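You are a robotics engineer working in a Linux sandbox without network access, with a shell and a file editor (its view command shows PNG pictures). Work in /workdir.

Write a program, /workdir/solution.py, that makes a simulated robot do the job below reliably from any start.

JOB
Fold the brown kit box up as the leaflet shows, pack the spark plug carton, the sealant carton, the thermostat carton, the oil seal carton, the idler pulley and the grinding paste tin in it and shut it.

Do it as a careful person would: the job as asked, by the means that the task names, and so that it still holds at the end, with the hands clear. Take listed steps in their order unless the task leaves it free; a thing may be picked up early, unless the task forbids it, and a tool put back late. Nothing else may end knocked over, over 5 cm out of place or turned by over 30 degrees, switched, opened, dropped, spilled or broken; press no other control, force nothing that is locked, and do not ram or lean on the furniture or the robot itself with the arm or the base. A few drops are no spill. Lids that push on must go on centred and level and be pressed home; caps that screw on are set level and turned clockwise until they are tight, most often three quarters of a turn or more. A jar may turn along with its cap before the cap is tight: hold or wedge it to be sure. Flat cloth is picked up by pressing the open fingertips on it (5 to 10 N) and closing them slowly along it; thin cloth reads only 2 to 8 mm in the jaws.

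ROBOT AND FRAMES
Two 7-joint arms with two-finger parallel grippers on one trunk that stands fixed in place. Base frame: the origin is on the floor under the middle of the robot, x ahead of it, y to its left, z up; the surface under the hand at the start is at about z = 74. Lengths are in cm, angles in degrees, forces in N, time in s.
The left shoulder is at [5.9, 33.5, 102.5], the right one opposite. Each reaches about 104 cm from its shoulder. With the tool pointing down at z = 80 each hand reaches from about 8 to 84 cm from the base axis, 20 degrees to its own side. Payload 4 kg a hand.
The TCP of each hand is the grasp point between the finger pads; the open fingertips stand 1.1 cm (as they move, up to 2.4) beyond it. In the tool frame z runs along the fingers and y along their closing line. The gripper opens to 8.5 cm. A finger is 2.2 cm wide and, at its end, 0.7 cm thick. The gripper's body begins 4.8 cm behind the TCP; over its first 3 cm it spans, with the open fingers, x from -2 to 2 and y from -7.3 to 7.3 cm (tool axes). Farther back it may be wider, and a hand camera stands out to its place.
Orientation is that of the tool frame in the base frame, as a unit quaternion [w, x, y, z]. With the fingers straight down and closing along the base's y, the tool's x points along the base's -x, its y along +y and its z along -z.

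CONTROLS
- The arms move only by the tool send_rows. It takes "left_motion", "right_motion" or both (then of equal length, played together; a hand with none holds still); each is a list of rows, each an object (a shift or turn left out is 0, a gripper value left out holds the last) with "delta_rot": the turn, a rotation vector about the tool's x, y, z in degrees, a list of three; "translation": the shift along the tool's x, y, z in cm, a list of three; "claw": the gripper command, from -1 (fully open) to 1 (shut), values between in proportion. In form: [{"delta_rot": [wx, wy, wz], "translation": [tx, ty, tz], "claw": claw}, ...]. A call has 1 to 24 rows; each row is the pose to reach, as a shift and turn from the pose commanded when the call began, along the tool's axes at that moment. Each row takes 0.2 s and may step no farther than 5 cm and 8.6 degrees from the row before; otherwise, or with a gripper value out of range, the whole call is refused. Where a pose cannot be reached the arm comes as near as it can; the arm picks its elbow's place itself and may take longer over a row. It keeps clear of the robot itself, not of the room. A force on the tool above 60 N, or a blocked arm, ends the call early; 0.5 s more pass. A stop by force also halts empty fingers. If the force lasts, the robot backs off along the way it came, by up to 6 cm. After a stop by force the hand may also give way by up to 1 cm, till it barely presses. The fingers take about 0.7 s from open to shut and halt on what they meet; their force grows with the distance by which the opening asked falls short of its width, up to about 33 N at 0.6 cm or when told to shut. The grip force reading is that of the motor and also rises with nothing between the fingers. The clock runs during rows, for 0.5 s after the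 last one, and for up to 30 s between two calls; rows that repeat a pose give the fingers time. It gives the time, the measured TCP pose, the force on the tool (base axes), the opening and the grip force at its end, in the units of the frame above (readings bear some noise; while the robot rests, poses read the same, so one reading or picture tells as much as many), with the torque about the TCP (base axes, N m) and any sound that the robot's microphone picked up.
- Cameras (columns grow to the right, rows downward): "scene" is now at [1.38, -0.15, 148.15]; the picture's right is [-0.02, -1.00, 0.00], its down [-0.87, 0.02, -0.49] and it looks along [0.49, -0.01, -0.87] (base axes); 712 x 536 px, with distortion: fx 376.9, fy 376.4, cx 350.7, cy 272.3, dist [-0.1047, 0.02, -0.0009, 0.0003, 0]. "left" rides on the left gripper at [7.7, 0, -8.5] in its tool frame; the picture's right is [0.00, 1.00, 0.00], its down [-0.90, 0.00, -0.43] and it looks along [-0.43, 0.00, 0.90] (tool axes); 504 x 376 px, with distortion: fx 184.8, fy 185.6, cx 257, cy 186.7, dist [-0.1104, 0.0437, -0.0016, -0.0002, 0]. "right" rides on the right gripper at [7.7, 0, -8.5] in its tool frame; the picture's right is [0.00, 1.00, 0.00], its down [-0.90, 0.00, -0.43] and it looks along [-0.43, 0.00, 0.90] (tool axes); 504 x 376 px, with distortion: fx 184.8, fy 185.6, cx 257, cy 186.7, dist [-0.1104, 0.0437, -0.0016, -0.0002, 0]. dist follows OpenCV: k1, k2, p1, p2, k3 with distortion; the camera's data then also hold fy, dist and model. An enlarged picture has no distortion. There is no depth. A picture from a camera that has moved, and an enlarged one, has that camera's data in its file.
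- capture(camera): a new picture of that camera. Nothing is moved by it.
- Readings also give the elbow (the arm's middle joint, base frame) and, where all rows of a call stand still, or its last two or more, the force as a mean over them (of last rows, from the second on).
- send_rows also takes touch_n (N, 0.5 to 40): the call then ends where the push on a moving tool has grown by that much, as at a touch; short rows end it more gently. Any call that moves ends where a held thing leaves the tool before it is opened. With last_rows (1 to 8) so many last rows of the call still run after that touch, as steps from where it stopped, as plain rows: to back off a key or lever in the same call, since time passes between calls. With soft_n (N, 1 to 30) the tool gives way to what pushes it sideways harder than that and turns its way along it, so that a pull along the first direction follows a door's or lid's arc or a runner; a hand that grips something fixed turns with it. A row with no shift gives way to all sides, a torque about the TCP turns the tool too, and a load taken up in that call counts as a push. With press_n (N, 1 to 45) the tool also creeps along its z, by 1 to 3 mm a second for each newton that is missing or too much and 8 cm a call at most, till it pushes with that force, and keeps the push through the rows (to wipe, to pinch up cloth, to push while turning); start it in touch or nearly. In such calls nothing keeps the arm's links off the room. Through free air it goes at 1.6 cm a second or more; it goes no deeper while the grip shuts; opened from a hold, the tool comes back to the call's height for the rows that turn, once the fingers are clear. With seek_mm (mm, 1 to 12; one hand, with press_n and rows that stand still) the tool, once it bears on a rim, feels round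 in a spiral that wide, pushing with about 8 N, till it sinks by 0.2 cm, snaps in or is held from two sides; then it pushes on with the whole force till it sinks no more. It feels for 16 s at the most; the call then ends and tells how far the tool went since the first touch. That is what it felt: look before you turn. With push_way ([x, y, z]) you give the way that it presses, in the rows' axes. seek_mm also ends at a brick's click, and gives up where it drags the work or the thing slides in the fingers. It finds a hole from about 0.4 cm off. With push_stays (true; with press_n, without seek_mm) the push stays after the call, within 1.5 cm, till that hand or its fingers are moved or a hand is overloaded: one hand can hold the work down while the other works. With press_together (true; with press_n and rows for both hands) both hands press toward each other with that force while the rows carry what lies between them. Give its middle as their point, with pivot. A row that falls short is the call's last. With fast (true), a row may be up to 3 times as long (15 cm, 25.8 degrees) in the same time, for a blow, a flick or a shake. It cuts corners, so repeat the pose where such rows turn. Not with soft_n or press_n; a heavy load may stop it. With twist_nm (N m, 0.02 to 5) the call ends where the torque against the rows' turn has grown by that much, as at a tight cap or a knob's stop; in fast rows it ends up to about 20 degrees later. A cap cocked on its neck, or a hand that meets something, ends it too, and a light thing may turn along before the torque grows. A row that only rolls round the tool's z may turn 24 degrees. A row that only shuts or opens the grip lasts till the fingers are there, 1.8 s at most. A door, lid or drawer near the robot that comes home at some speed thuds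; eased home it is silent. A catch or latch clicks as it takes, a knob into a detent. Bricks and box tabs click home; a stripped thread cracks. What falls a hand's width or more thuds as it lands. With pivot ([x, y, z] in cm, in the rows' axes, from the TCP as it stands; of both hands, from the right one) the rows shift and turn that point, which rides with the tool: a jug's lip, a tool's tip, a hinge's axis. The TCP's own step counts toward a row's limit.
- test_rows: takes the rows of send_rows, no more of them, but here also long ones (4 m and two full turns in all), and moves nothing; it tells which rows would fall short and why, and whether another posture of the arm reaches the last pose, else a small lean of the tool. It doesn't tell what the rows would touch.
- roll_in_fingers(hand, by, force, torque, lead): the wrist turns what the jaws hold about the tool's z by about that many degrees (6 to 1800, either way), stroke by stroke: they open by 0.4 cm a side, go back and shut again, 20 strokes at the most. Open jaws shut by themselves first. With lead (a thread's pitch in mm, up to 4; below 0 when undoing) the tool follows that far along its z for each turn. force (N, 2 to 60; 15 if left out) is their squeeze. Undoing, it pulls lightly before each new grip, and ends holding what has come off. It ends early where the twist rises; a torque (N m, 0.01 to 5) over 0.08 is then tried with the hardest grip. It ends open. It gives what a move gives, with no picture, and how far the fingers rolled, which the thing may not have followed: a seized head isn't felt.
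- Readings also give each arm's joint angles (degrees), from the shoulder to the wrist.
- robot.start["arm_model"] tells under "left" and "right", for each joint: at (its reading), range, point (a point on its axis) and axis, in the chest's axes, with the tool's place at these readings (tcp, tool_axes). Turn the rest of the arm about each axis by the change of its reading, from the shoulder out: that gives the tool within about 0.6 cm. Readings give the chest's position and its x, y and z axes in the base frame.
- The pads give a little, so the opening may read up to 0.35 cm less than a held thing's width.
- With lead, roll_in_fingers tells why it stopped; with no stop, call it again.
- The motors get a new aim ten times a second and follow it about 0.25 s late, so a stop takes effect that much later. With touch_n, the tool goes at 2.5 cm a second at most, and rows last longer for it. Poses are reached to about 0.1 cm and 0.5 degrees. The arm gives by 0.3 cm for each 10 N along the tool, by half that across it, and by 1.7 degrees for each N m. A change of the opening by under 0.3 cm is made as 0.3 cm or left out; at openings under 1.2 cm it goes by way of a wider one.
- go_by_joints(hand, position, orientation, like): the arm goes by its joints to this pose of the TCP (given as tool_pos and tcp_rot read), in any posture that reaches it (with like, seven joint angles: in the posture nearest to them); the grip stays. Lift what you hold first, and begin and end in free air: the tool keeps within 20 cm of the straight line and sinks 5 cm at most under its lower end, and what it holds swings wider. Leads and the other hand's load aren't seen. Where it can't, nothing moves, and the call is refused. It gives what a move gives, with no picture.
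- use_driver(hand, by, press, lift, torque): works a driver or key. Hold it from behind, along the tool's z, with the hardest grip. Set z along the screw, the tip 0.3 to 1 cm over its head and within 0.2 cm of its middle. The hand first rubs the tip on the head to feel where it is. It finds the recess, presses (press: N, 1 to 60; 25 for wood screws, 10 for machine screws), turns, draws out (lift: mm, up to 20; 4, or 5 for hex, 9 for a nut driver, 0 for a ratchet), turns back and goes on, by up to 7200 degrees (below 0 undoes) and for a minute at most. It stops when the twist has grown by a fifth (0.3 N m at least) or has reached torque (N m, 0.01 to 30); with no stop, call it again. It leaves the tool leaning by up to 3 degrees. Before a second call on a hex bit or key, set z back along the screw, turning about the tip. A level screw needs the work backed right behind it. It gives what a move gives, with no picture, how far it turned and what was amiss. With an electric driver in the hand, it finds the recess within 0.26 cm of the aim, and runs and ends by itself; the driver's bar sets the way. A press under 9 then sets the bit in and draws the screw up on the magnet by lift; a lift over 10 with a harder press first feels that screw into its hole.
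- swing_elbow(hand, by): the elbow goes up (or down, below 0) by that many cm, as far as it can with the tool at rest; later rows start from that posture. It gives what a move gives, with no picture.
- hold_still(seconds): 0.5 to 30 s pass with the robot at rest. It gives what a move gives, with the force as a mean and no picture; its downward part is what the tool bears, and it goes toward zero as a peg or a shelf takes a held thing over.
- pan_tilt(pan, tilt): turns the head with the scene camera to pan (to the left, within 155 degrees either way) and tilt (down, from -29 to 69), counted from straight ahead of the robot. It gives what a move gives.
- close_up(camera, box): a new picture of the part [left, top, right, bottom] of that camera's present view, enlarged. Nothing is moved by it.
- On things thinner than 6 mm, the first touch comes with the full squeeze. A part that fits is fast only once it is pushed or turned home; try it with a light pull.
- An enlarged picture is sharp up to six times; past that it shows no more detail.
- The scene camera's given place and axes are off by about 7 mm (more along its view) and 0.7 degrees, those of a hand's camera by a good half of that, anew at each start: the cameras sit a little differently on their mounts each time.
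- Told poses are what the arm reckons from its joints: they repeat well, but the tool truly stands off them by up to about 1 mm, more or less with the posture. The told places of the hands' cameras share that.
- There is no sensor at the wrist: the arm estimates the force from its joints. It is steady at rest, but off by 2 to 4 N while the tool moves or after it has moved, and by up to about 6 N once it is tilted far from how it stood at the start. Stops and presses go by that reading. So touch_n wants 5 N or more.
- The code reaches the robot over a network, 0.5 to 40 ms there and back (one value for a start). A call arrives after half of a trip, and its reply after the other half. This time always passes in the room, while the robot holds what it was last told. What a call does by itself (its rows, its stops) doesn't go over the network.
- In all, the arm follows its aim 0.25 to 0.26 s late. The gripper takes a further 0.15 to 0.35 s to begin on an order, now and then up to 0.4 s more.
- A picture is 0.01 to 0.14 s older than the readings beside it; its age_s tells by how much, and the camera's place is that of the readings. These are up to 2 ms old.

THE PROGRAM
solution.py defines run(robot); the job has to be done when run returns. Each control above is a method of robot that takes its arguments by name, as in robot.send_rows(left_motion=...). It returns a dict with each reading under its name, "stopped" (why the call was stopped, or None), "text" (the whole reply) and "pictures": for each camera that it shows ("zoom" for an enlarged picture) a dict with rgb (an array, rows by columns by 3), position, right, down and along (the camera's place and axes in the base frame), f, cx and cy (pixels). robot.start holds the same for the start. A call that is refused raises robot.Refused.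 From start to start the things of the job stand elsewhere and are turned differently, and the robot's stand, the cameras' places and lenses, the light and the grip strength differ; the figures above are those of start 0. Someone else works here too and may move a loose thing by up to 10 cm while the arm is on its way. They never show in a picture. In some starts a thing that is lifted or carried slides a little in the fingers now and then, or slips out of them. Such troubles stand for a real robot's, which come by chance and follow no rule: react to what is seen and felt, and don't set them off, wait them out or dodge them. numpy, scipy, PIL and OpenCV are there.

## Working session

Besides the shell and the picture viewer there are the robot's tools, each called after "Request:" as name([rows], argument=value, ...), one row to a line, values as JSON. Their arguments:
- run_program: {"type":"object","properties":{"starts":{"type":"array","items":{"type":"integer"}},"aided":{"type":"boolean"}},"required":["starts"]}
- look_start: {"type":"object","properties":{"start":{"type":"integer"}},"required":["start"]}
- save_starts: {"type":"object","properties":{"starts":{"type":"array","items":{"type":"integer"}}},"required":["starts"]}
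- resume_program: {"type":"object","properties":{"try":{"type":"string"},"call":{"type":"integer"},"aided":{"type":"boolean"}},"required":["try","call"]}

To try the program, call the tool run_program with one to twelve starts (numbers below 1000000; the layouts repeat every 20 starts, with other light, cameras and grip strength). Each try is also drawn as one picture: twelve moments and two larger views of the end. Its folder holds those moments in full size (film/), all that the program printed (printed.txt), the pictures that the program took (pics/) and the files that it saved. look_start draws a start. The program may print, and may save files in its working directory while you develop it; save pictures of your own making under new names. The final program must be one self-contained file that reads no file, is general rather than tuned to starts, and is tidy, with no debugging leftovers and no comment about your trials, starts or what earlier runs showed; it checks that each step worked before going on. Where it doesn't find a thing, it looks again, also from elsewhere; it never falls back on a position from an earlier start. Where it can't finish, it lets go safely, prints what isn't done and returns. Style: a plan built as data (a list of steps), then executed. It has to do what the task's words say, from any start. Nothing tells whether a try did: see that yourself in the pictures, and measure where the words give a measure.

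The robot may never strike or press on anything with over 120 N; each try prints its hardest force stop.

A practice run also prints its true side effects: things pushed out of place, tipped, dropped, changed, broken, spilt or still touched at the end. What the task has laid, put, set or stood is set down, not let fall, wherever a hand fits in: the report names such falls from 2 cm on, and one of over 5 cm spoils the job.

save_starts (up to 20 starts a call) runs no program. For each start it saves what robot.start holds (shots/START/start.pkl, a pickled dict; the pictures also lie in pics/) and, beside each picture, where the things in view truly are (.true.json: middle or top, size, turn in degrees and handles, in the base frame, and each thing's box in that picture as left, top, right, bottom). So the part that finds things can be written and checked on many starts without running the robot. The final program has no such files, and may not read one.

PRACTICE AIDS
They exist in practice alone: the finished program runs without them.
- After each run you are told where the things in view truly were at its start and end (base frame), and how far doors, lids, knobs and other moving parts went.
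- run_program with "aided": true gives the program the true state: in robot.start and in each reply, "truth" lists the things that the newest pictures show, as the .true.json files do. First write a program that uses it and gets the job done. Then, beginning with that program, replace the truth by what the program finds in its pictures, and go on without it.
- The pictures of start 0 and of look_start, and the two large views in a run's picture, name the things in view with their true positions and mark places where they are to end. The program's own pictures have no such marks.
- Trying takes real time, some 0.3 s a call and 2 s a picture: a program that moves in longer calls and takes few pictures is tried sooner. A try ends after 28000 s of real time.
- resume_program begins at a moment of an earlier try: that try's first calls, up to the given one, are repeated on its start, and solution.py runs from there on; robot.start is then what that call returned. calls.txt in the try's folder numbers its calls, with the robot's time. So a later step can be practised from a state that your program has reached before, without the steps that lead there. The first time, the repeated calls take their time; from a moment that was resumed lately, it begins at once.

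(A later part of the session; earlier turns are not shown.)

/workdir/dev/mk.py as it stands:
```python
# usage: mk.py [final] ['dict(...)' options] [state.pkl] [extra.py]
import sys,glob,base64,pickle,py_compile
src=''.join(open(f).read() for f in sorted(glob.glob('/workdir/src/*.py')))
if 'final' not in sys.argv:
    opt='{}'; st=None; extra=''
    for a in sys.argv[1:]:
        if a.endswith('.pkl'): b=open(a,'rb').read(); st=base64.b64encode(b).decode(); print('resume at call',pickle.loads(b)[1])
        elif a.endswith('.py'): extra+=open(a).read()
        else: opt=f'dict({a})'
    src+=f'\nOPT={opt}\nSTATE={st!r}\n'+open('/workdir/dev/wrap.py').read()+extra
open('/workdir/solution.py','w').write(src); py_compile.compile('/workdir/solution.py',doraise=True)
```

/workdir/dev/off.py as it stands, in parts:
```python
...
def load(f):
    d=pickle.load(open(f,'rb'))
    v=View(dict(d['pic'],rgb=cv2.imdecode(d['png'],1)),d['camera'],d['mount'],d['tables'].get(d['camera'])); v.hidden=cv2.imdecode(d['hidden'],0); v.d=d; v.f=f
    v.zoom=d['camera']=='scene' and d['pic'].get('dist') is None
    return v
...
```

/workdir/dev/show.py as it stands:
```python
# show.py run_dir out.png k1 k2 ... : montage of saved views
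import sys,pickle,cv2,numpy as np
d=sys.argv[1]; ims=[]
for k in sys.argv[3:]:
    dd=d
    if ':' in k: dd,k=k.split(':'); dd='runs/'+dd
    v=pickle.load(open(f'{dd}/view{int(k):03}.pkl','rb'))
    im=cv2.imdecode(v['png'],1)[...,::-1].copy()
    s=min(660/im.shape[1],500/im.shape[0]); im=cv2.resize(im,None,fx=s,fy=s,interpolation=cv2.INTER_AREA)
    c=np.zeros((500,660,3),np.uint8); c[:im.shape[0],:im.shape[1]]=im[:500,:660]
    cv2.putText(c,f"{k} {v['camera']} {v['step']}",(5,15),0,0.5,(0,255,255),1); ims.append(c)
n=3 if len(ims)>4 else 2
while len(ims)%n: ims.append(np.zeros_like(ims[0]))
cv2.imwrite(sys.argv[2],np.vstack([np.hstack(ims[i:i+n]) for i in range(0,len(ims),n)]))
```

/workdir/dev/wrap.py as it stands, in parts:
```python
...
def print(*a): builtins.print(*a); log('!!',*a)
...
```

Request:
resume_program(try="runs/092_start306", call=87, aided=true)

```text
start 306: the program ran to its end; ended at 254 s after 22 calls; force stops 0; side effects: none; picture: runs/094_start306/film.png
truly, at the start (base frame, cm): brown kit box middle [56.6, -18.4, 74.1], turned 8.0 degrees; spark plug carton middle [78.9, 15.0, 75.2], turned 132.0 degrees; brown kit box inside top [56.6, -18.2, 74.3], turned 8.0 degrees; sealant carton middle [68.6, 20.7, 75.1], turned 109.0 degrees; thermostat carton middle [55.4, -50.5, 75.4], turned -131.0 degrees; oil seal carton middle [53.6, -59.8, 74.9], turned 144.0 degrees; idler pulley middle [82.5, -51.2, 75.2], turned -98.0 degrees; grinding paste tin middle [49.2, 21.5, 75.2], turned 164.0 degrees; brown kit box left front ear middle [44.8, -30.8, 74.1], turned to -0.0 degrees (shut 90.0, open 0.0); brown kit box inner wall middle [58.8, -35.0, 74.1], turned to -0.0 degrees (shut 90.0, open 0.0); brown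 kit box wall top middle [58.4, -32.1, 74.1], turned to -0.0 degrees (shut 90.0, open 0.0); brown kit box lid middle [53.8, 2.6, 74.1], turned to 0.0 degrees (shut 90.0, open 0.0); brown kit box lid flap middle [52.5, 12.3, 74.1], turned to 0.0 degrees (shut 90.0, open 0.0); brown kit box front wall middle [58.0, -29.1, 74.1], turned to -0.0 degrees (shut 90.0, open 0.0); brown kit box right lid wing middle [65.9, 4.5, 74.1], turned to 0.0 degrees (shut 90.0, open 0.0); brown kit box left lid wing middle [41.6, 1.3, 74.1], turned to 0.0 degrees (shut 90.0, open 0.0)
truly, at the end (base frame, cm): brown kit box middle [56.0, -15.7, 74.1], turned 1.0 degrees; spark plug carton middle [78.9, 15.0, 75.2], turned 132.0 degrees; brown kit box inside top [56.0, -15.6, 74.3], turned 1.0 degrees; sealant carton middle [68.6, 20.7, 75.1], turned 109.0 degrees; thermostat carton middle [55.4, -50.5, 75.4], turned -131.0 degrees; oil seal carton middle [53.6, -59.8, 74.9], turned 144.0 degrees; idler pulley middle [82.5, -51.2, 75.2], turned -98.0 degrees; grinding paste tin middle [49.2, 21.5, 75.2], turned 164.0 degrees; brown kit box lid flap middle [55.4, 15.2, 74.2], turned to 0.0 degrees (shut 90.0, open 0.0); brown kit box wall top middle [56.2, -23.6, 79.5], turned to 81.5 degrees (shut 90.0, open 0.0); brown kit box front wall middle [56.2, -23.9, 76.8], turned to 89.5 degrees (shut 90.0, open 0.0); brown kit box lid middle [55.6, 5.4, 74.1], turned to -0.0 degrees (shut 90.0, open 0.0); brown kit box inner wall middle [56.2, -23.2, 76.9], turned to 97.7 degrees (shut 90.0, open 0.0); brown kit box left front ear middle [48.4, -23.7, 76.9], turned to 89.6 degrees (shut 90.0, open 0.0); brown kit box right front ear middle [63.9, -23.4, 76.9], turned to 89.6 degrees (shut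 90.0, open 0.0); brown kit box right lid wing middle [67.8, 6.0, 74.2], turned to 0.0 degrees (shut 90.0, open 0.0)
truly, parts that move: brown kit box left front ear turns from 90 (shut) to 0 (open) degrees: -0 at the start, -0 to 90 on the way, 89.6 at the end; brown kit box inner wall turns from 90 (shut) to 0 (open) degrees: -0 at the start, -0 to 128.5 on the way, 97.7 at the end; brown kit box wall top turns from 90 (shut) to 0 (open) degrees: -0 at the start, -0 to 81.5 on the way, 81.5 at the end; brown kit box lid turns from 90 (shut) to 0 (open) degrees: 0 at the start, 0 to 0 on the way, -0 at the end; brown kit box lid flap turns from 90 (shut) to 0 (open) degrees: 0 at the start, 0 to 0 on the way, 0 at the end; brown kit box front wall turns from 90 (shut) to 0 (open) degrees: -0 at the start, -0.1 to 90.5 on the way, 89.5 at the end; brown kit box right lid wing turns from 90 (shut) to 0 (open) degrees: 0 at the start, 0 to 0 on the way, 0 at the end; brown kit box left lid wing turns from 90 (shut) to 0 (open) degrees: 0 at the start, 0 to 0.2 on the way, 0.2 at the end
```

```bash
cd /workdir; grep -v " part " $(ls -d runs/* | tail -1)/log.txt | sed -E 's/ (nw|nfe|nbe|fw|ffe|fbe)=[0-9]+//g' | cut -c1-170 | sed -n 6,14p; python3 dev/mk.py "save=1,verbose=['roll'],last=14" runs/092_start309/state14.pkl
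```

```text
    92 218s wt=16 iw=45 |r tip[  0.2 -16.9   4.6] F[ 2. -9.  8.] w0.00 
    93 220s FW=5 wt=16 iw=57 |r tip[  0.1 -16.3   3.3] F[ 3. -4.  3.] w0.00 
    94 224s wt=6 iw=82 |r tip[  0.  -14.1   3.3] F[4. 1. 1.] w0.32 
    95 227s FW=81 iw=24 |r tip[ 0.1 -8.   9. ] F[ 2. -3. -3.] w0.32 
    96 231s FW=40 wt=5 iw=56 |r tip[  4.5 -15.7   5.7] F[2. 0. 1.] w4.99 
    97 234s FW=88 wt=4 iw=64 |r tip[ 4.6 -7.5  6. ] F[ 1. -2.  3.] w3.24 
    98 236s FW=90 wt=23 iw=128 |r tip[ 4.8 -7.2  2.7] F[-0. -2. 19.] w2.28 
    99 237s FW=90 wt=30 iw=126 |l tip[-6.5  4.1  8.1] F[-1. -2.  0.] w0.00 
    100 240s FW=90 wt=36 iw=124 |l tip[-6.7 -8.3  6.2] F[-7.  7. 37.] w0.00 
resume at call 98
```

```bash
cd /workdir; python3 dev/mk.py "save=1,slip={'gri':[21]}" runs/092_start308/state24.pkl
```

```text
resume at call 272
```

Request:
resume_program(try="runs/092_start308", call=272, aided=true)

```text
start 308: the program ran to its end; ended at 848 s after 163 calls; force stops 0; side effects: thermostat carton was let fall 5 cm into its place; picture: runs/095_start308/film.png
truly, at the start (base frame, cm): brown kit box middle [57.3, -7.8, 74.1], turned -12.0 degrees; spark plug carton middle [50.3, 32.0, 75.2], turned -80.0 degrees; brown kit box inside top [57.3, -7.6, 74.3], turned -12.0 degrees; sealant carton middle [82.1, 26.1, 75.1], turned 116.0 degrees; thermostat carton middle [42.3, -30.4, 75.4], turned -28.0 degrees; oil seal carton middle [47.0, -42.9, 74.9], turned 136.0 degrees; idler pulley middle [72.9, -37.5, 75.2], turned 147.0 degrees; grinding paste tin middle [60.2, 37.0, 75.2], turned -136.0 degrees; brown kit box inner wall middle [53.8, -24.2, 74.1], turned to -0.0 degrees (shut 90.0, open 0.0); brown kit box wall top middle [54.4,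 -21.3, 74.1], turned to -0.0 degrees (shut 90.0, open 0.0); brown kit box front wall middle [55.0, -18.4, 74.1], turned to -0.0 degrees (shut 90.0, open 0.0); brown kit box right front ear middle [68.0, -21.1, 74.1], turned to -0.0 degrees (shut 90.0, open 0.0); brown kit box left lid wing middle [49.8, 15.8, 74.1], turned to 0.0 degrees (shut 90.0, open 0.0); brown kit box left front ear middle [42.0, -15.5, 74.1], turned to -0.0 degrees (shut 90.0, open 0.0); brown kit box left back ear middle [46.6, 5.5, 74.1], turned to 0.0 degrees (shut 90.0, open 0.0); brown kit box right side middle [70.3, -10.6, 74.1], turned to 0.0 degrees (shut 90.0, open 0.0)
truly, at the end (base frame, cm): brown kit box middle [55.5, -10.7, 74.1], turned -3.0 degrees; spark plug carton middle [53.0, -6.4, 75.5], turned -88.0 degrees; brown kit box inside top [55.5, -10.6, 74.3], turned -3.0 degrees; sealant carton middle [61.3, -4.7, 76.1], turned 177.0 degrees; thermostat carton middle [61.6, -10.5, 75.7], turned -4.0 degrees; oil seal carton middle [53.9, -49.7, 74.9], turned 136.0 degrees; idler pulley middle [72.9, -37.5, 75.2], turned 147.0 degrees; grinding paste tin middle [54.9, -15.2, 75.5], turned -15.0 degrees; brown kit box lid flap middle [57.1, 20.2, 74.2], turned to 0.1 degrees (shut 90.0, open 0.0); brown kit box lid middle [56.6, 10.4, 74.2], turned to -0.0 degrees (shut 90.0, open 0.0); brown kit box wall top middle [54.9, -23.1, 77.9], turned to 22.3 degrees (shut 90.0, open 0.0); brown kit box inner wall middle [55.0, -21.3, 80.0], turned to 74.7 degrees (shut 90.0, open 0.0); brown kit box left lid wing middle [44.4, 11.3, 74.2], turned to 0.1 degrees (shut 90.0, open 0.0); brown kit box right lid wing middle [68.9, 10.1, 74.2], turned to 0.0 degrees (shut 90.0, open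 0.0); brown kit box front wall middle [55.0, -20.9, 75.9], turned to 40.5 degrees (shut 90.0, open 0.0); brown kit box left front ear middle [47.4, -18.2, 76.8], turned to 88.4 degrees (shut 90.0, open 0.0)
truly, parts that move: brown kit box inner wall turns from 90 (shut) to 0 (open) degrees: -0 at the start, -0 to 133.2 on the way, 74.7 at the end; brown kit box wall top turns from 90 (shut) to 0 (open) degrees: -0 at the start, -0 to 51.3 on the way, 22.3 at the end; brown kit box front wall turns from 90 (shut) to 0 (open) degrees: -0 at the start, -0.1 to 90.6 on the way, 40.5 at the end; brown kit box right front ear turns from 90 (shut) to 0 (open) degrees: -0 at the start, -75.6 to 159.5 on the way, 88.3 at the end; brown kit box left lid wing turns from 90 (shut) to 0 (open) degrees: 0 at the start, 0 to 0.2 on the way, 0.1 at the end; brown kit box left front ear turns from 90 (shut) to 0 (open) degrees: -0 at the start, -76.4 to 160.1 on the way, 88.4 at the end; brown kit box left back ear turns from 90 (shut) to 0 (open) degrees: 0 at the start, -76.3 to 157.9 on the way, 72.3 at the end; brown kit box right side turns from 90 (shut) to 0 (open) degrees: 0 at the start, 0 to 160.2 on the way, 58.1 at the end
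pack the grinding paste tin: the held thing left the tool (injected)
pack the grinding paste tin: stopped in row 3 (left hand): the force on the tool changed by as much as was asked; the commanded pose now lies on the row's line, as far along as the tool got
see that all is packed: the spark plug carton is not in the box
see that all is packed: stopped in row 5 (left hand): the force on the tool changed by as much as was asked; the commanded pose now lies on the row's line, as far along as the tool got
see that all is packed: the spark plug carton is not in the fingers
see that all is packed: stopped in row 4 (left hand): the force on the tool changed by as much as was asked; the commanded pose now lies on the row's line, as far along as the tool got
see that all is packed: the spark plug carton is not in the fingers
see that all is packed: stopped in row 4 (left hand): the force on the tool changed by as much as was asked; the commanded pose now lies on the row's line, as far along as the tool got
Not done: see that all is packed
```

```bash
cd /workdir; cut -c1-190 $(ls -d runs/* | tail -1)/log.txt | head -70
```

```text
#24 pack the grinding paste tin call 272 t=552
    part 1 grindin True score 0.84 at [60.2 37. ] err [0. 0. 0.] z1.2 tilt 0
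    look 4 agree 0.48 moved [-2.27 -5.87 -1.75] err [-0.17 -3.36  0.14]
      held 279 [-0.  -0.1  0.3] yaw 29 tilt 0 w7.28 [0. 3. 3.]
      held 280 [-0.   0.  -0.5] yaw 29 tilt 0 w4.51 [0. 3. 3.]
      held 281 [ 0.1 -0.  -0.5] yaw 29 tilt 0 w4.51 [-2.  4. -0.]
    INJECT grinding paste tin [ 1.37 22.36 13.  ]
    282 565s nbe=72 fw=82 fbe=83 |l tip[ 1.2 19.5 13. ] F[-3.  3.  2.] w0.00 heard: thud 
      held 282 [-0.   1.6 11.5] yaw 34 tilt 0 w0.00 [-2.  3.  2.]
!! pack the grinding paste tin: the held thing left the tool (injected)
    part 5 grindin True score 0.77 at [57.   6.9] err [-0.1 -0.1  0. ] z1.5 tilt 0
    part 6 grindin True score 0.78 at [57.  7.] err [-0.1  0.   0. ] z1.5 tilt 0
    patch 6 grindin [4.4 4.4] at [ 1.9 20.9] err [-0.1 -0. ] z1.5 tilt 0
    grip [180.    0.    0.    0.    1.    3.4]
      held 295 [-0.  -0.   0.3] yaw 3 tilt 0 w8.01 [-1.  3.  1.]
      held 296 [-0.1  0.1 -0.7] yaw 3 tilt 0 w4.51 [-1.  2. -0.]
      held 297 [-0.   0.  -0.6] yaw 3 tilt 1 w4.51 [-2.  1. -1.]
      held 298 [ 0.  -0.  -0.7] yaw 3 tilt 0 w4.51 [-2.  2.  4.]
      held 299 [-0.  -0.   4.5] yaw 3 tilt 0 w6.01 [-4.  2.  0.]
    part 8 grindin True score 0.84 at [71.  23.1] err [0.  0.1 0. ] z1.2 tilt 0
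    part 9 grindin True score 0.85 at [71.1 23. ] err [0.1 0.  0. ] z1.2 tilt 0
    part 10 grindin True score 0.81 at [71.1 23.1] err [0.1 0.1 0. ] z1.2 tilt 0
    look 13 agree 0.48 moved [-0.    0.01  0.04] err [-0.17 -3.35  0.18]
      held 310 [-0.2 -0.1  0.3] yaw -12 tilt 0 w7.19 [-1.  2.  0.]
      held 311 [-0.2  0.  -0.4] yaw -12 tilt 0 w4.51 [-2.  2.  0.]
      held 312 [-0.2  0.  -0.4] yaw -13 tilt 0 w4.51 [-2.  4.  3.]
    313 620s FW=44 wt=28 iw=96 nw=90 nfe=87 fw=90 ffe=90 fbe=83 |l tip[-0.1 -0.6  5.1] F[-2.  2.  3.] w4.51 stopped in row 3 (left hand): the force on the tool changed by as much as was aske
      held 313 [-0.1  0.  -0.4] yaw -13 tilt 0 w4.51 [-2.  2.  3.]
!! pack the grinding paste tin: stopped in row 3 (left hand): the force on the tool changed by as much as was asked; the commanded pose now lies on the row's line, as far along as the tool g
    part 14 grindin True score 0.84 at [71.1 22.9] err [-0.  0.  0.] z1.2 tilt 0
    part 15 grindin True score 0.85 at [71.1 22.8] err [-0.  -0.1  0. ] z1.2 tilt 0
    part 16 grindin True score 0.82 at [71.1 22.9] err [-0.  0.  0.] z1.2 tilt 0
    look 19 agree 0.52 moved [-0.03 -0.43 -0.2 ] err [-0.2  -3.77 -0.02]
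      held 330 [-0.   0.1  0.2] yaw -13 tilt 0 w7.19 [-1.  3.  3.]
      held 331 [-0.  -0.  -0.5] yaw -13 tilt 0 w4.51 [-1.  3.  3.]
      held 332 [-0.1  0.1 -0.4] yaw -12 tilt 0 w4.51 [-1.  1.  0.]
      held 333 [-0.   0.  -0.4] yaw -12 tilt 1 w4.51 [-1.  4.  6.]
      held 334 [-0. -0.  5.] yaw -13 tilt 0 w6.01 [-0.  3.  0.]
    look 22 agree 0.50 moved [-0.01 -0.23 -0.03] err [-0.21 -4.    0.06]
    part 23 grindin True score 0.89 at [-0.2 -0.4] err [0.1 0.1 0. ] z1.5 tilt 0
#25 see that all is packed call 341 t=666
    look 26 agree 0.50 moved [-0.01  0.   -0.02] err [-0.22 -4.    0.04]
    part 27 spark p True score 0.76 at [51.9 -5.9] err [0.  0.2 0. ] z1.5 tilt 0
!! see that all is packed: the spark plug carton is not in the box
    part 28 spark p True score 0.73 at [51.9 -6.2] err [-0.  -0.1  0. ] z1.5 tilt 0
    part 29 spark p True score 0.72 at [51.9 -6.2] err [-0.  -0.1  1. ] z1.5 tilt 0
    look 32 agree 0.52 moved [-0.    0.    0.01] err [-0.23 -4.    0.07]
      held 360 [ 1.9 -0.  -0.1] yaw -1 tilt 0 w7.19 [-2.  2.  2.]
      held 361 [ 1.9 -0.  -0.7] yaw -1 tilt 0 w4.64 [-2.  2.  3.]
      held 362 [ 1.9  0.1 -0.7] yaw -1 tilt 0 w4.64 [-2.  1.  0.]
    363 700s FW=40 wt=22 iw=75 nw=90 nfe=88 nbe=72 fw=88 ffe=88 |l tip[-4.  -0.8  3.2] F[-1.  2.  0.] w4.60 stopped in row 5 (left hand): the force on the tool changed by as much as was aske
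      held 363 [ 1.9 -0.  -0.8] yaw 0 tilt 1 w4.60 [-1.  2.  0.]
!! see that all is packed: stopped in row 5 (left hand): the force on the tool changed by as much as was asked; the commanded pose now lies on the row's line, as far along as the tool got
    part 33 spark p True score 0.76 at [51.9 -6.1] err [0. 0. 0.] z1.5 tilt 0
    part 34 spark p True score 0.70 at [51.9 -5.9] err [-0.   0.2  1. ] z1.5 tilt 0
    patch 34 spark p [3.4 8.8] at [-1.9  8.2] err [ 0.7 -0. ] z1.5 tilt 0
    grip [0.  0.  0.  0.  1.6 2.4]
      held 378 [ 0.1 -0.9  1.3] yaw 2 tilt 0 w7.19 [-0.  1.  8.]
      held 379 [ 0.2 -0.1  1.1] yaw 2 tilt 0 w0.00 [-6.  3. 20.]
!! see that all is packed: the spark plug carton is not in the fingers
    381 742s FW=40 iw=75 nw=89 nfe=88 nbe=72 fw=57 fbe=82 |l tip[-1.9  8.2  8.6] F[-1.  1.  1.] w0.00 stopped in row 6 (left hand): the held thing left the tool; the commanded pose is now th
    part 36 spark p True score 0.71 at [52.4 -6.4] err [ 0.1 -0.2  1. ] z1.5 tilt 0
    part 37 spark p True score 0.70 at [52.3 -6.1] err [0.  0.1 1. ] z1.5 tilt 0
    part 38 spark p True score 0.70 at [52.3 -6.4] err [ 0.  -0.2  1. ] z1.5 tilt 0
    part 39 spark p True score 0.71 at [52.3 -6.4] err [ 0.  -0.2  1. ] z1.5 tilt 0
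    look 42 agree 0.53 moved [ 0.68 -0.16  0.09] err [-0.15 -3.96  0.16]
    MOVED sealant carton [60.1, -4.4, 78.0] [60.7, -4.6, 76.1]
    398 772s FW=40 iw=75 nw=89 nfe=88 nbe=72 fw=57 fbe=82 |l tip[-2.2  8.2  2.5] F[-1.  2.  4.] w7.37 stopped in row 4 (left hand): the force on the tool changed by as much as was asked; the
      held 398 [ 0.1 -0.6  0.9] yaw -1 tilt 0 w7.37 [-1.  2.  4.]
!! see that all is packed: stopped in row 4 (left hand): the force on the tool changed by as much as was asked; the commanded pose now lies on the row's line, as far along as the tool got
```

```bash
cd /workdir; ls -d runs/* | tail -3; git status 2>/dev/null | head -1; rm -rf dev/src_092; cp -r src dev/src_092; grep -n "FINGER_ROOM" src/*.py; python3 dev/mk.py "save=1,slip={'gri':[21]}"
```

```text
runs/093_start306
runs/094_start306
runs/095_start308
src/e_ready.py:6:FINGER_ROOM = mirrored([(0, -22.5), (19, -10.5), (19, 0), (19, 10.5), (17.8, 23), (1.2, 36.8)])
src/e_ready.py:91:    fingers = np.minimum(cKDTree(FINGER_ROOM).query(flat[-1])[0],
```

Request:
run_program(starts=[313,314,315], aided=true)

```text
start 313: the program ran to its end; ended at 767 s after 374 calls; force stops 3, the hardest at 68 N; side effects: none; picture: runs/096_start313/film.png
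truly, at the start (base frame, cm): brown kit box middle [54.2, -9.8, 74.1], turned -16.0 degrees; spark plug carton middle [33.9, 20.4, 75.2], turned 150.0 degrees; brown kit box inside top [54.3, -9.6, 74.3], turned -16.0 degrees; sealant carton middle [70.5, 26.9, 75.1], turned -173.0 degrees; thermostat carton middle [46.5, -51.8, 75.4], turned -62.0 degrees; oil seal carton middle [46.7, -33.0, 74.9], turned -148.0 degrees; idler pulley middle [60.9, -54.7, 75.2], turned -82.0 degrees; grinding paste tin middle [47.0, 29.8, 75.2], turned 78.0 degrees; brown kit box left back ear middle [44.3, 4.2, 74.1], turned to 0.0 degrees (shut 90.0, open 0.0); brown kit box left lid wing middle [48.2, 14.2, 74.1], turned to 0.0 degrees (shut 90.0, open 0.0); brown kit box inner wall middle [49.7, -25.9, 74.1], turned to -0.0 degrees (shut 90.0, open 0.0); brown kit box left side middle [41.4, -6.2, 74.1], turned to 0.0 degrees (shut 90.0, open 0.0); brown kit box back wall middle [57.1, 0.7, 74.1], turned to -0.0 degrees (shut 90.0, open 0.0); brown kit box wall top middle [50.5, -23.1, 74.1], turned to -0.0 degrees (shut 90.0, open 0.0); brown kit box lid middle [59.9, 10.6, 74.1], turned to 0.0 degrees (shut 90.0, open 0.0); brown kit box front wall middle [51.3, -20.2, 74.1], turned to -0.0 degrees (shut 90.0, open 0.0)
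truly, at the end (base frame, cm): brown kit box middle [52.9, -28.5, 74.1], turned -19.0 degrees; spark plug carton middle [47.4, -24.1, 75.5], turned 69.0 degrees; brown kit box inside top [52.9, -28.3, 74.3], turned -19.0 degrees; sealant carton middle [57.7, -25.1, 75.4], turned 161.0 degrees; thermostat carton middle [58.9, -29.9, 75.7], turned -19.0 degrees; oil seal carton middle [57.4, -34.8, 75.2], turned -109.0 degrees; idler pulley middle [45.5, -30.9, 75.5], turned -86.0 degrees; grinding paste tin middle [52.5, -28.6, 75.5], turned 175.0 degrees; brown kit box wall top middle [50.4, -35.9, 79.5], turned to 81.5 degrees (shut 90.0, open 0.0); brown kit box inner wall middle [50.5, -35.5, 76.9], turned to 97.7 degrees (shut 90.0, open 0.0); brown kit box front wall middle [50.3, -36.2, 76.8], turned to 89.5 degrees (shut 90.0, open 0.0); brown kit box left front ear middle [43.0, -33.4, 76.8], turned to 89.6 degrees (shut 90.0, open 0.0); brown kit box right side middle [63.0, -31.9, 76.8], turned to 88.8 degrees (shut 90.0, open 0.0); brown kit box left side middle [42.7, -25.1, 76.8], turned to 89.1 degrees (shut 90.0, open 0.0); brown kit box right back ear middle [62.7, -23.5, 76.9], turned to 89.0 degrees (shut 90.0, open 0.0); brown kit box left back ear middle [48.0, -18.5, 76.8], turned to 87.5 degrees (shut 90.0, open 0.0)
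truly, parts that move: brown kit box left back ear turns from 90 (shut) to 0 (open) degrees: 0 at the start, -77 to 158.4 on the way, 87.5 at the end; brown kit box left lid wing turns from 90 (shut) to 0 (open) degrees: 0 at the start, 0 to 160.5 on the way, 87.5 at the end; brown kit box inner wall turns from 90 (shut) to 0 (open) degrees: -0 at the start, -0 to 133.2 on the way, 97.7 at the end; brown kit box left side turns from 90 (shut) to 0 (open) degrees: 0 at the start, 0 to 160.7 on the way, 89.1 at the end; brown kit box back wall turns from 90 (shut) to 0 (open) degrees: -0 at the start, -0.2 to 87.9 on the way, 14.7 at the end; brown kit box wall top turns from 90 (shut) to 0 (open) degrees: -0 at the start, -1.4 to 84.4 on the way, 81.5 at the end; brown kit box lid turns from 90 (shut) to 0 (open) degrees: 0 at the start, -0.9 to 85.2 on the way, 57.3 at the end; brown kit box front wall turns from 90 (shut) to 0 (open) degrees: -0 at the start, -0.2 to 90.6 on the way, 89.5 at the end
pack the sealant carton: stopped in row 4 (left hand): the force on the tool changed by as much as was asked; the commanded pose now lies on the row's line, as far along as the tool got
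pack the grinding paste tin: the held thing left the tool (injected)
shut the lid: stopped in row 12 (left hand): the force on the tool passed its limit at 68 N (the readings are from after the stop); the commanded pose is now the measured one
shut the lid: stopped in row 12 (left hand): the force on the tool passed its limit at 61 N (the readings are from after the stop); the commanded pose is now the measured one
shut the lid: stopped in row 12 (left hand): the force on the tool passed its limit at 60 N (the readings are from after the stop); the commanded pose is now the measured one

start 314: the program ran to its end; ended at 766 s after 379 calls; force stops 4, the hardest at 72 N; side effects: none; picture: runs/096_start314/film.png
truly, at the start (base frame, cm): brown kit box middle [51.3, -8.8, 74.1], turned 0.0 degrees; spark plug carton middle [46.2, 29.4, 75.2], turned 51.0 degrees; brown kit box inside top [51.3, -8.6, 74.3], turned 0.0 degrees; sealant carton middle [78.3, 13.9, 75.1], turned -90.0 degrees; thermostat carton middle [51.9, -34.8, 75.4], turned 114.0 degrees; oil seal carton middle [50.4, -45.0, 74.9], turned -107.0 degrees; idler pulley middle [72.3, -51.9, 75.2], turned 116.0 degrees; grinding paste tin middle [73.8, 28.5, 75.2], turned -51.0 degrees; brown kit box inner wall middle [51.2, -25.6, 74.2], turned to 0.0 degrees (shut 90.0, open 0.0); brown kit box lid middle [51.4, 12.3, 74.1], turned to 0.0 degrees (shut 90.0, open 0.0); brown kit box left lid wing middle [39.2, 12.7, 74.1], turned to 0.0 degrees (shut 90.0, open 0.0); brown kit box wall top middle [51.3, -22.6, 74.2], turned to 0.0 degrees (shut 90.0, open 0.0); brown kit box back wall middle [51.4, 2.0, 74.1], turned to -0.0 degrees (shut 90.0, open 0.0); brown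 kit box left back ear middle [38.1, 2.0, 74.1], turned to 0.0 degrees (shut 90.0, open 0.0); brown kit box front wall middle [51.3, -19.6, 74.2], turned to 0.0 degrees (shut 90.0, open 0.0); brown kit box left front ear middle [38.0, -19.5, 74.1], turned to -0.0 degrees (shut 90.0, open 0.0)
truly, at the end (base frame, cm): brown kit box middle [49.9, -28.2, 74.1], turned -20.0 degrees; spark plug carton middle [44.6, -23.7, 75.5], turned 67.0 degrees; brown kit box inside top [49.9, -28.0, 74.3], turned -20.0 degrees; sealant carton middle [54.7, -24.9, 75.4], turned -21.0 degrees; thermostat carton middle [55.8, -29.8, 75.7], turned 69.0 degrees; oil seal carton middle [54.1, -34.7, 75.2], turned -111.0 degrees; idler pulley middle [42.4, -30.3, 75.5], turned 111.0 degrees; grinding paste tin middle [49.5, -28.4, 75.5], turned -140.0 degrees; brown kit box wall top middle [47.1, -35.6, 79.5], turned to 83.8 degrees (shut 90.0, open 0.0); brown kit box inner wall middle [47.3, -35.2, 76.9], turned to 95.4 degrees (shut 90.0, open 0.0); brown kit box front wall middle [47.0, -35.9, 76.8], turned to 89.5 degrees (shut 90.0, open 0.0); brown kit box left front ear middle [39.9, -32.9, 76.8], turned to 89.6 degrees (shut 90.0, open 0.0); brown kit box right side middle [59.9, -31.9, 76.8], turned to 89.1 degrees (shut 90.0, open 0.0); brown kit box left side middle [39.8, -24.5, 76.8], turned to 89.3 degrees (shut 90.0, open 0.0); brown kit box right back ear middle [59.9, -23.5, 76.8], turned to 88.4 degrees (shut 90.0, open 0.0); brown kit box left back ear middle [45.3, -18.1, 76.8], turned to 87.5 degrees (shut 90.0, open 0.0)
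truly, parts that move: brown kit box inner wall turns from 90 (shut) to 0 (open) degrees: 0 at the start, 0 to 126.6 on the way, 95.4 at the end; brown kit box lid turns from 90 (shut) to 0 (open) degrees: 0 at the start, -0.9 to 85.8 on the way, 56.5 at the end; brown kit box left lid wing turns from 90 (shut) to 0 (open) degrees: 0 at the start, 0 to 160.3 on the way, 87.4 at the end; brown kit box wall top turns from 90 (shut) to 0 (open) degrees: 0 at the start, -0.5 to 86.8 on the way, 83.8 at the end; brown kit box back wall turns from 90 (shut) to 0 (open) degrees: -0 at the start, -0.2 to 88.1 on the way, 15.4 at the end; brown kit box left back ear turns from 90 (shut) to 0 (open) degrees: 0 at the start, -78.3 to 158.4 on the way, 87.5 at the end; brown kit box front wall turns from 90 (shut) to 0 (open) degrees: 0 at the start, -0.1 to 90.6 on the way, 89.5 at the end; brown kit box left front ear turns from 90 (shut) to 0 (open) degrees: -0 at the start, -78.3 to 159.7 on the way, 89.6 at the end
pack the grinding paste tin: the held thing left the tool (injected)
shut the lid: stopped in row 12 (left hand): the force on the tool passed its limit at 72 N (the readings are from after the stop); the commanded pose is now the measured one
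shut the lid: stopped in row 12 (left hand): the force on the tool passed its limit at 64 N (the readings are from after the stop); the commanded pose is now the measured one
shut the lid: stopped in row 12 (left hand): the force on the tool passed its limit at 62 N (the readings are from after the stop); the commanded pose is now the measured one
shut the lid: stopped in row 12 (left hand): the force on the tool passed its limit at 60 N (the readings are from after the stop); the commanded pose is now the measured one

start 315: the program ran to its end; ended at 668 s after 336 calls; force stops 0; side effects: none; picture: runs/096_start315/film.png
truly, at the start (base frame, cm): brown kit box middle [54.8, -5.9, 74.1], turned 4.0 degrees; spark plug carton middle [83.3, 24.9, 75.2], turned 76.0 degrees; brown kit box inside top [54.8, -5.7, 74.3], turned 4.0 degrees; sealant carton middle [64.7, 34.9, 75.1], turned 55.0 degrees; thermostat carton middle [85.9, -36.7, 75.4], turned 34.0 degrees; oil seal carton middle [77.8, -48.5, 74.9], turned 93.0 degrees; idler pulley middle [63.1, -38.0, 75.2], turned -107.0 degrees; grinding paste tin middle [49.6, 37.4, 75.2], turned -113.0 degrees; brown kit box lid middle [53.3, 15.2, 74.1], turned to 0.0 degrees (shut 90.0, open 0.0); brown kit box lid flap middle [52.6, 25.0, 74.1], turned to 0.0 degrees (shut 90.0, open 0.0); brown kit box left lid wing middle [41.1, 14.7, 74.1], turned to 0.0 degrees (shut 90.0, open 0.0); brown kit box inner wall middle [56.0, -22.6, 74.1], turned to -0.0 degrees (shut 90.0, open 0.0); brown kit box back wall middle [54.1, 4.9, 74.1], turned to -0.0 degrees (shut 90.0, open 0.0); brown kit box right lid wing middle [65.5, 16.4, 74.1], turned to 0.0 degrees (shut 90.0, open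 0.0); brown kit box wall top middle [55.8, -19.7, 74.1], turned to -0.0 degrees (shut 90.0, open 0.0); brown kit box front wall middle [55.6, -16.7, 74.1], turned to -0.0 degrees (shut 90.0, open 0.0)
truly, at the end (base frame, cm): brown kit box middle [56.5, -21.0, 74.1], turned -3.0 degrees; spark plug carton middle [50.4, -18.0, 75.5], turned 86.0 degrees; brown kit box inside top [56.5, -20.8, 74.3], turned -3.0 degrees; sealant carton middle [60.1, -15.7, 75.4], turned 176.0 degrees; thermostat carton middle [62.7, -20.0, 75.7], turned 86.0 degrees; oil seal carton middle [62.7, -25.7, 75.2], turned 176.0 degrees; idler pulley middle [50.3, -25.0, 75.5], turned -96.0 degrees; grinding paste tin middle [56.4, -21.7, 75.5], turned 7.0 degrees; brown kit box wall top middle [56.1, -28.8, 79.5], turned to 83.6 degrees (shut 90.0, open 0.0); brown kit box front wall middle [56.1, -29.2, 76.8], turned to 89.5 degrees (shut 90.0, open 0.0); brown kit box inner wall middle [56.1, -28.5, 76.9], turned to 95.6 degrees (shut 90.0, open 0.0); brown kit box left front ear middle [48.3, -28.4, 76.9], turned to 89.6 degrees (shut 90.0, open 0.0); brown kit box right side middle [67.2, -21.6, 76.8], turned to 88.9 degrees (shut 90.0, open 0.0); brown kit box left side middle [45.8, -20.4, 76.8], turned to 88.9 degrees (shut 90.0, open 0.0); brown kit box lid flap middle [57.8, 3.8, 87.0], turned to 64.8 degrees (shut 90.0, open 0.0); brown kit box right back ear middle [64.7, -13.5, 76.9], turned to 88.5 degrees (shut 90.0, open 0.0)
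truly, parts that move: brown kit box lid turns from 90 (shut) to 0 (open) degrees: 0 at the start, -1 to 58.7 on the way, 44.7 at the end; brown kit box lid flap turns from 90 (shut) to 0 (open) degrees: 0 at the start, -1.1 to 116.2 on the way, 64.8 at the end; brown kit box left lid wing turns from 90 (shut) to 0 (open) degrees: 0 at the start, 0 to 160.5 on the way, 89.8 at the end; brown kit box inner wall turns from 90 (shut) to 0 (open) degrees: -0 at the start, -0 to 129.6 on the way, 95.6 at the end; brown kit box back wall turns from 90 (shut) to 0 (open) degrees: -0 at the start, -0.1 to 88.6 on the way, 65.3 at the end; brown kit box right lid wing turns from 90 (shut) to 0 (open) degrees: 0 at the start, 0 to 162.6 on the way, 90.5 at the end; brown kit box wall top turns from 90 (shut) to 0 (open) degrees: -0 at the start, -0 to 84.2 on the way, 83.6 at the end; brown kit box front wall turns from 90 (shut) to 0 (open) degrees: -0 at the start, -0.1 to 90.6 on the way, 89.5 at the end
pack the grinding paste tin: the held thing left the tool (injected)
```

```bash
cd /workdir; for r in 315 314; do echo == $r; sed -n '/^#24/,$p' runs/096_start$r/log.txt | grep -v "held \|^    part" | sed -E 's/ (nw|nfe|nbe|fw|ffe|fbe|FW|wt|iw)=[0-9]+//g' | cut -c1-170; done; python3 - <<'E'
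import pickle,glob
for r in ('096_start315',):
    for f in sorted(glob.glob(f'/workdir/runs/{r}/view*.pkl'))[-16:]:
        d=pickle.load(open(f,'rb')); print(f[-7:-4],d['camera'],d['step'][:18],{k:d['tangles'].get(k) for k in ('back wall','lid','flap')})
E
```

```text
== 315
#24 pack the grinding paste tin call 272 t=551
    look 79 agree 0.98 moved [-0.01 -0.   -0.03] err [ 0.1  -0.15 -0.08]
    INJECT grinding paste tin [-2.45 19.62 13.03]
    patch 81 grindin [4.4 4.4] at [-2.3 18.6] err [ 0.2 -0. ] z1.6 tilt 0
    grip [0.  0.  0.  0.  1.  3.4]
    look 86 agree 0.73 moved [-0.01 -0.    0.17] err [ 0.09 -0.15  0.04]
    look 87 agree 0.70 moved [ 0.01  0.   -0.04] err [ 0.1  -0.15 -0.02]
#25 see that all is packed call 314 t=627
    look 89 agree 0.70 moved [-0.    0.    0.01] err [ 0.1  -0.15 -0.01]
#26 shut the lid call 318 t=635
    look 91 agree 0.71 moved [-0.01  0.01  0.06] err [ 0.08 -0.15  0.05]
    look 94 agree 0.69 moved [ -0.04 -13.2   -5.49] err [ 0.04 -0.14 -0.33]
    hinge 94 lid true 44.7 seen 92.0 | flap=65
    joint margin (19, 'r7') force 51.94
END 667.7 flap=65
== 314
#24 pack the grinding paste tin call 279 t=564
    look 81 agree 0.99 moved [-0.01  0.01 -0.  ] err [-0.03 -0.05 -0.02]
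    INJECT grinding paste tin [ 8.5  21.47 13.06]
    patch 82 grindin [3.  4.4] at [ 4.3 22.4] err [-0.1 -0.2] z2.6 tilt 87
    patch 83 grindin [2.8 4.4] at [ 4.5 22.6] err [0. 0.] z2.6 tilt 87
    grip [0.  0.  0.  0.  2.4 1.8]
    look 88 agree 0.73 moved [-0.01 -0.07  0.28] err [-0.04 -0.12 -0.17]
    look 89 agree 0.69 moved [0.   0.   0.04] err [-0.03 -0.11 -0.09]
#25 see that all is packed call 321 t=641
    look 91 agree 0.69 moved [ 0.   -0.   -0.01] err [-0.03 -0.12 -0.1 ]
#26 shut the lid call 325 t=649
    look 93 agree 0.71 moved [-0.01 -0.   -0.03] err [-0.04 -0.12 -0.13]
    330 661s lid=63 flap=67 nwing=90 fwing=88 |l tip[ 0.9  3.  16. ] F[-4.  6.  5.] w0.00 stopped in row 12 (left hand): the force on the tool passed its limit at 72 N (t
!! shut the lid: stopped in row 12 (left hand): the force on the tool passed its limit at 72 N (the readings are from after the stop); the commanded pose is now the measu
    look 94 agree 0.61 moved [ 0.97 -2.02 -2.49] err [-0.08 -0.04 -0.15]
    339 682s lid=61 flap=66 nwing=89 fwing=88 |l tip[ 0.9  2.4 15.9] F[-5.  2.  2.] w0.00 stopped in row 12 (left hand): the force on the tool passed its limit at 64 N (t
!! shut the lid: stopped in row 12 (left hand): the force on the tool passed its limit at 64 N (the readings are from after the stop); the commanded pose is now the measu
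    look 95 agree 0.61 moved [ 0.75 -1.85 -2.75] err [-0.12 -0.09 -0.  ]
    348 703s lid=61 flap=66 nwing=88 fwing=86 |l tip[ 1.   2.6 16. ] F[-3.  2.  2.] w0.00 stopped in row 12 (left hand): the force on the tool passed its limit at 62 N (t
!! shut the lid: stopped in row 12 (left hand): the force on the tool passed its limit at 62 N (the readings are from after the stop); the commanded pose is now the measu
    look 96 agree 0.61 moved [ 0.73 -1.8  -3.16] err [-0.1  -0.09  0.2 ]
    357 724s lid=60 flap=66 nwing=87 fwing=86 |l tip[ 1.1  2.5 16. ] F[-4.  4.  3.] w0.00 stopped in row 12 (left hand): the force on the tool passed its limit at 60 N (t
!! shut the lid: stopped in row 12 (left hand): the force on the tool passed its limit at 60 N (the readings are from after the stop); the commanded pose is now the measu
    look 97 agree 0.61 moved [ 0.65 -1.48 -4.  ] err [-0.14 -0.08 -0.19]
    look 100 agree 0.76 moved [ -4.54 -14.31  -8.58] err [-0.18 -0.08 -0.11]
    hinge 100 lid true 56.5 seen 96.5 |
    joint margin (17, 'r2') force 49.75
END 765.8
080 left pack the grinding  {'back wall': 0.0, 'lid': -0.0, 'flap': 64.1}
081 left pack the grinding  {'back wall': 0.0, 'lid': -0.0, 'flap': 64.1}
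082 scene pack the grinding  {'back wall': 0.0, 'lid': -0.0, 'flap': 64.1}
083 left pack the grinding  {'back wall': 2.7, 'lid': -0.5, 'flap': 64.1}
084 left pack the grinding  {'back wall': 2.7, 'lid': -0.5, 'flap': 64.1}
085 left pack the grinding  {'back wall': 2.7, 'lid': -0.5, 'flap': 64.1}
086 scene pack the grinding  {'back wall': 2.7, 'lid': -0.5, 'flap': 64.1}
087 scene pack the grinding  {'back wall': 2.7, 'lid': -0.5, 'flap': 64.1}
088 right pack the grinding  {'back wall': 2.7, 'lid': -0.5, 'flap': 64.1}
089 scene see that all is pa {'back wall': 2.7, 'lid': -0.5, 'flap': 64.1}
090 right see that all is pa {'back wall': 2.7, 'lid': -0.5, 'flap': 64.1}
091 scene shut the lid {'back wall': 2.7, 'lid': -0.5, 'flap': 64.1}
092 scene shut the lid {'back wall': 65.3, 'lid': 44.7, 'flap': 64.8}
093 scene shut the lid {'back wall': 65.3, 'lid': 44.7, 'flap': 64.8}
094 scene shut the lid {'back wall': 65.3, 'lid': 44.7, 'flap': 64.8}
095 left shut the lid {'back wall': 65.3, 'lid': 44.7, 'flap': 64.8}
```

```bash
cd /workdir; python3 dev/show.py runs/096_start315 /tmp/a.png 91 94 95 096_start314:100 092_start308:$(ls runs/092_start308/view*.pkl | tail -2 | head -1 | sed -E 's/.*view0*([0-9]+).pkl/\1/') 092_start308:$(ls runs/092_start308/view*.pkl | tail -1 | sed -E 's/.*view0*([0-9]+).pkl/\1/'); sed -n '/^#26/,$p' runs/092_start308/log.txt | cut -c1-150; grep -h "^#26" -A4 runs/092_*/log.txt | grep look | awk '{print $4}' | tr '\n' ' '
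```

```text
#26 shut the lid call 290 t=590
    look 84 agree 0.99 moved [-0.01 -0.01 -0.  ] err [-0.01 -0.1   0.46]
    look 85 agree 1.00 moved [ 0.01  0.06 -0.21] err [-0.   -0.04  0.32]
    hinge 85 lid true 92.2 seen 92.0 | FW=90 wt=83 iw=96 lid=92 flap=88 nfe=90 fwing=91 ffe=90
END 620.9 FW=90 wt=83 iw=96 lid=92 flap=88 nfe=90 fwing=91 ffe=90
0.98 1.00 0.96 0.99 0.99 0.92 0.94 1.00 1.00 1.00 1.00 1.00 0.99 1.00 1.00 0.91 1.00 1.00 1.00 1.00 1.00 1.00 1.00 1.00 
```

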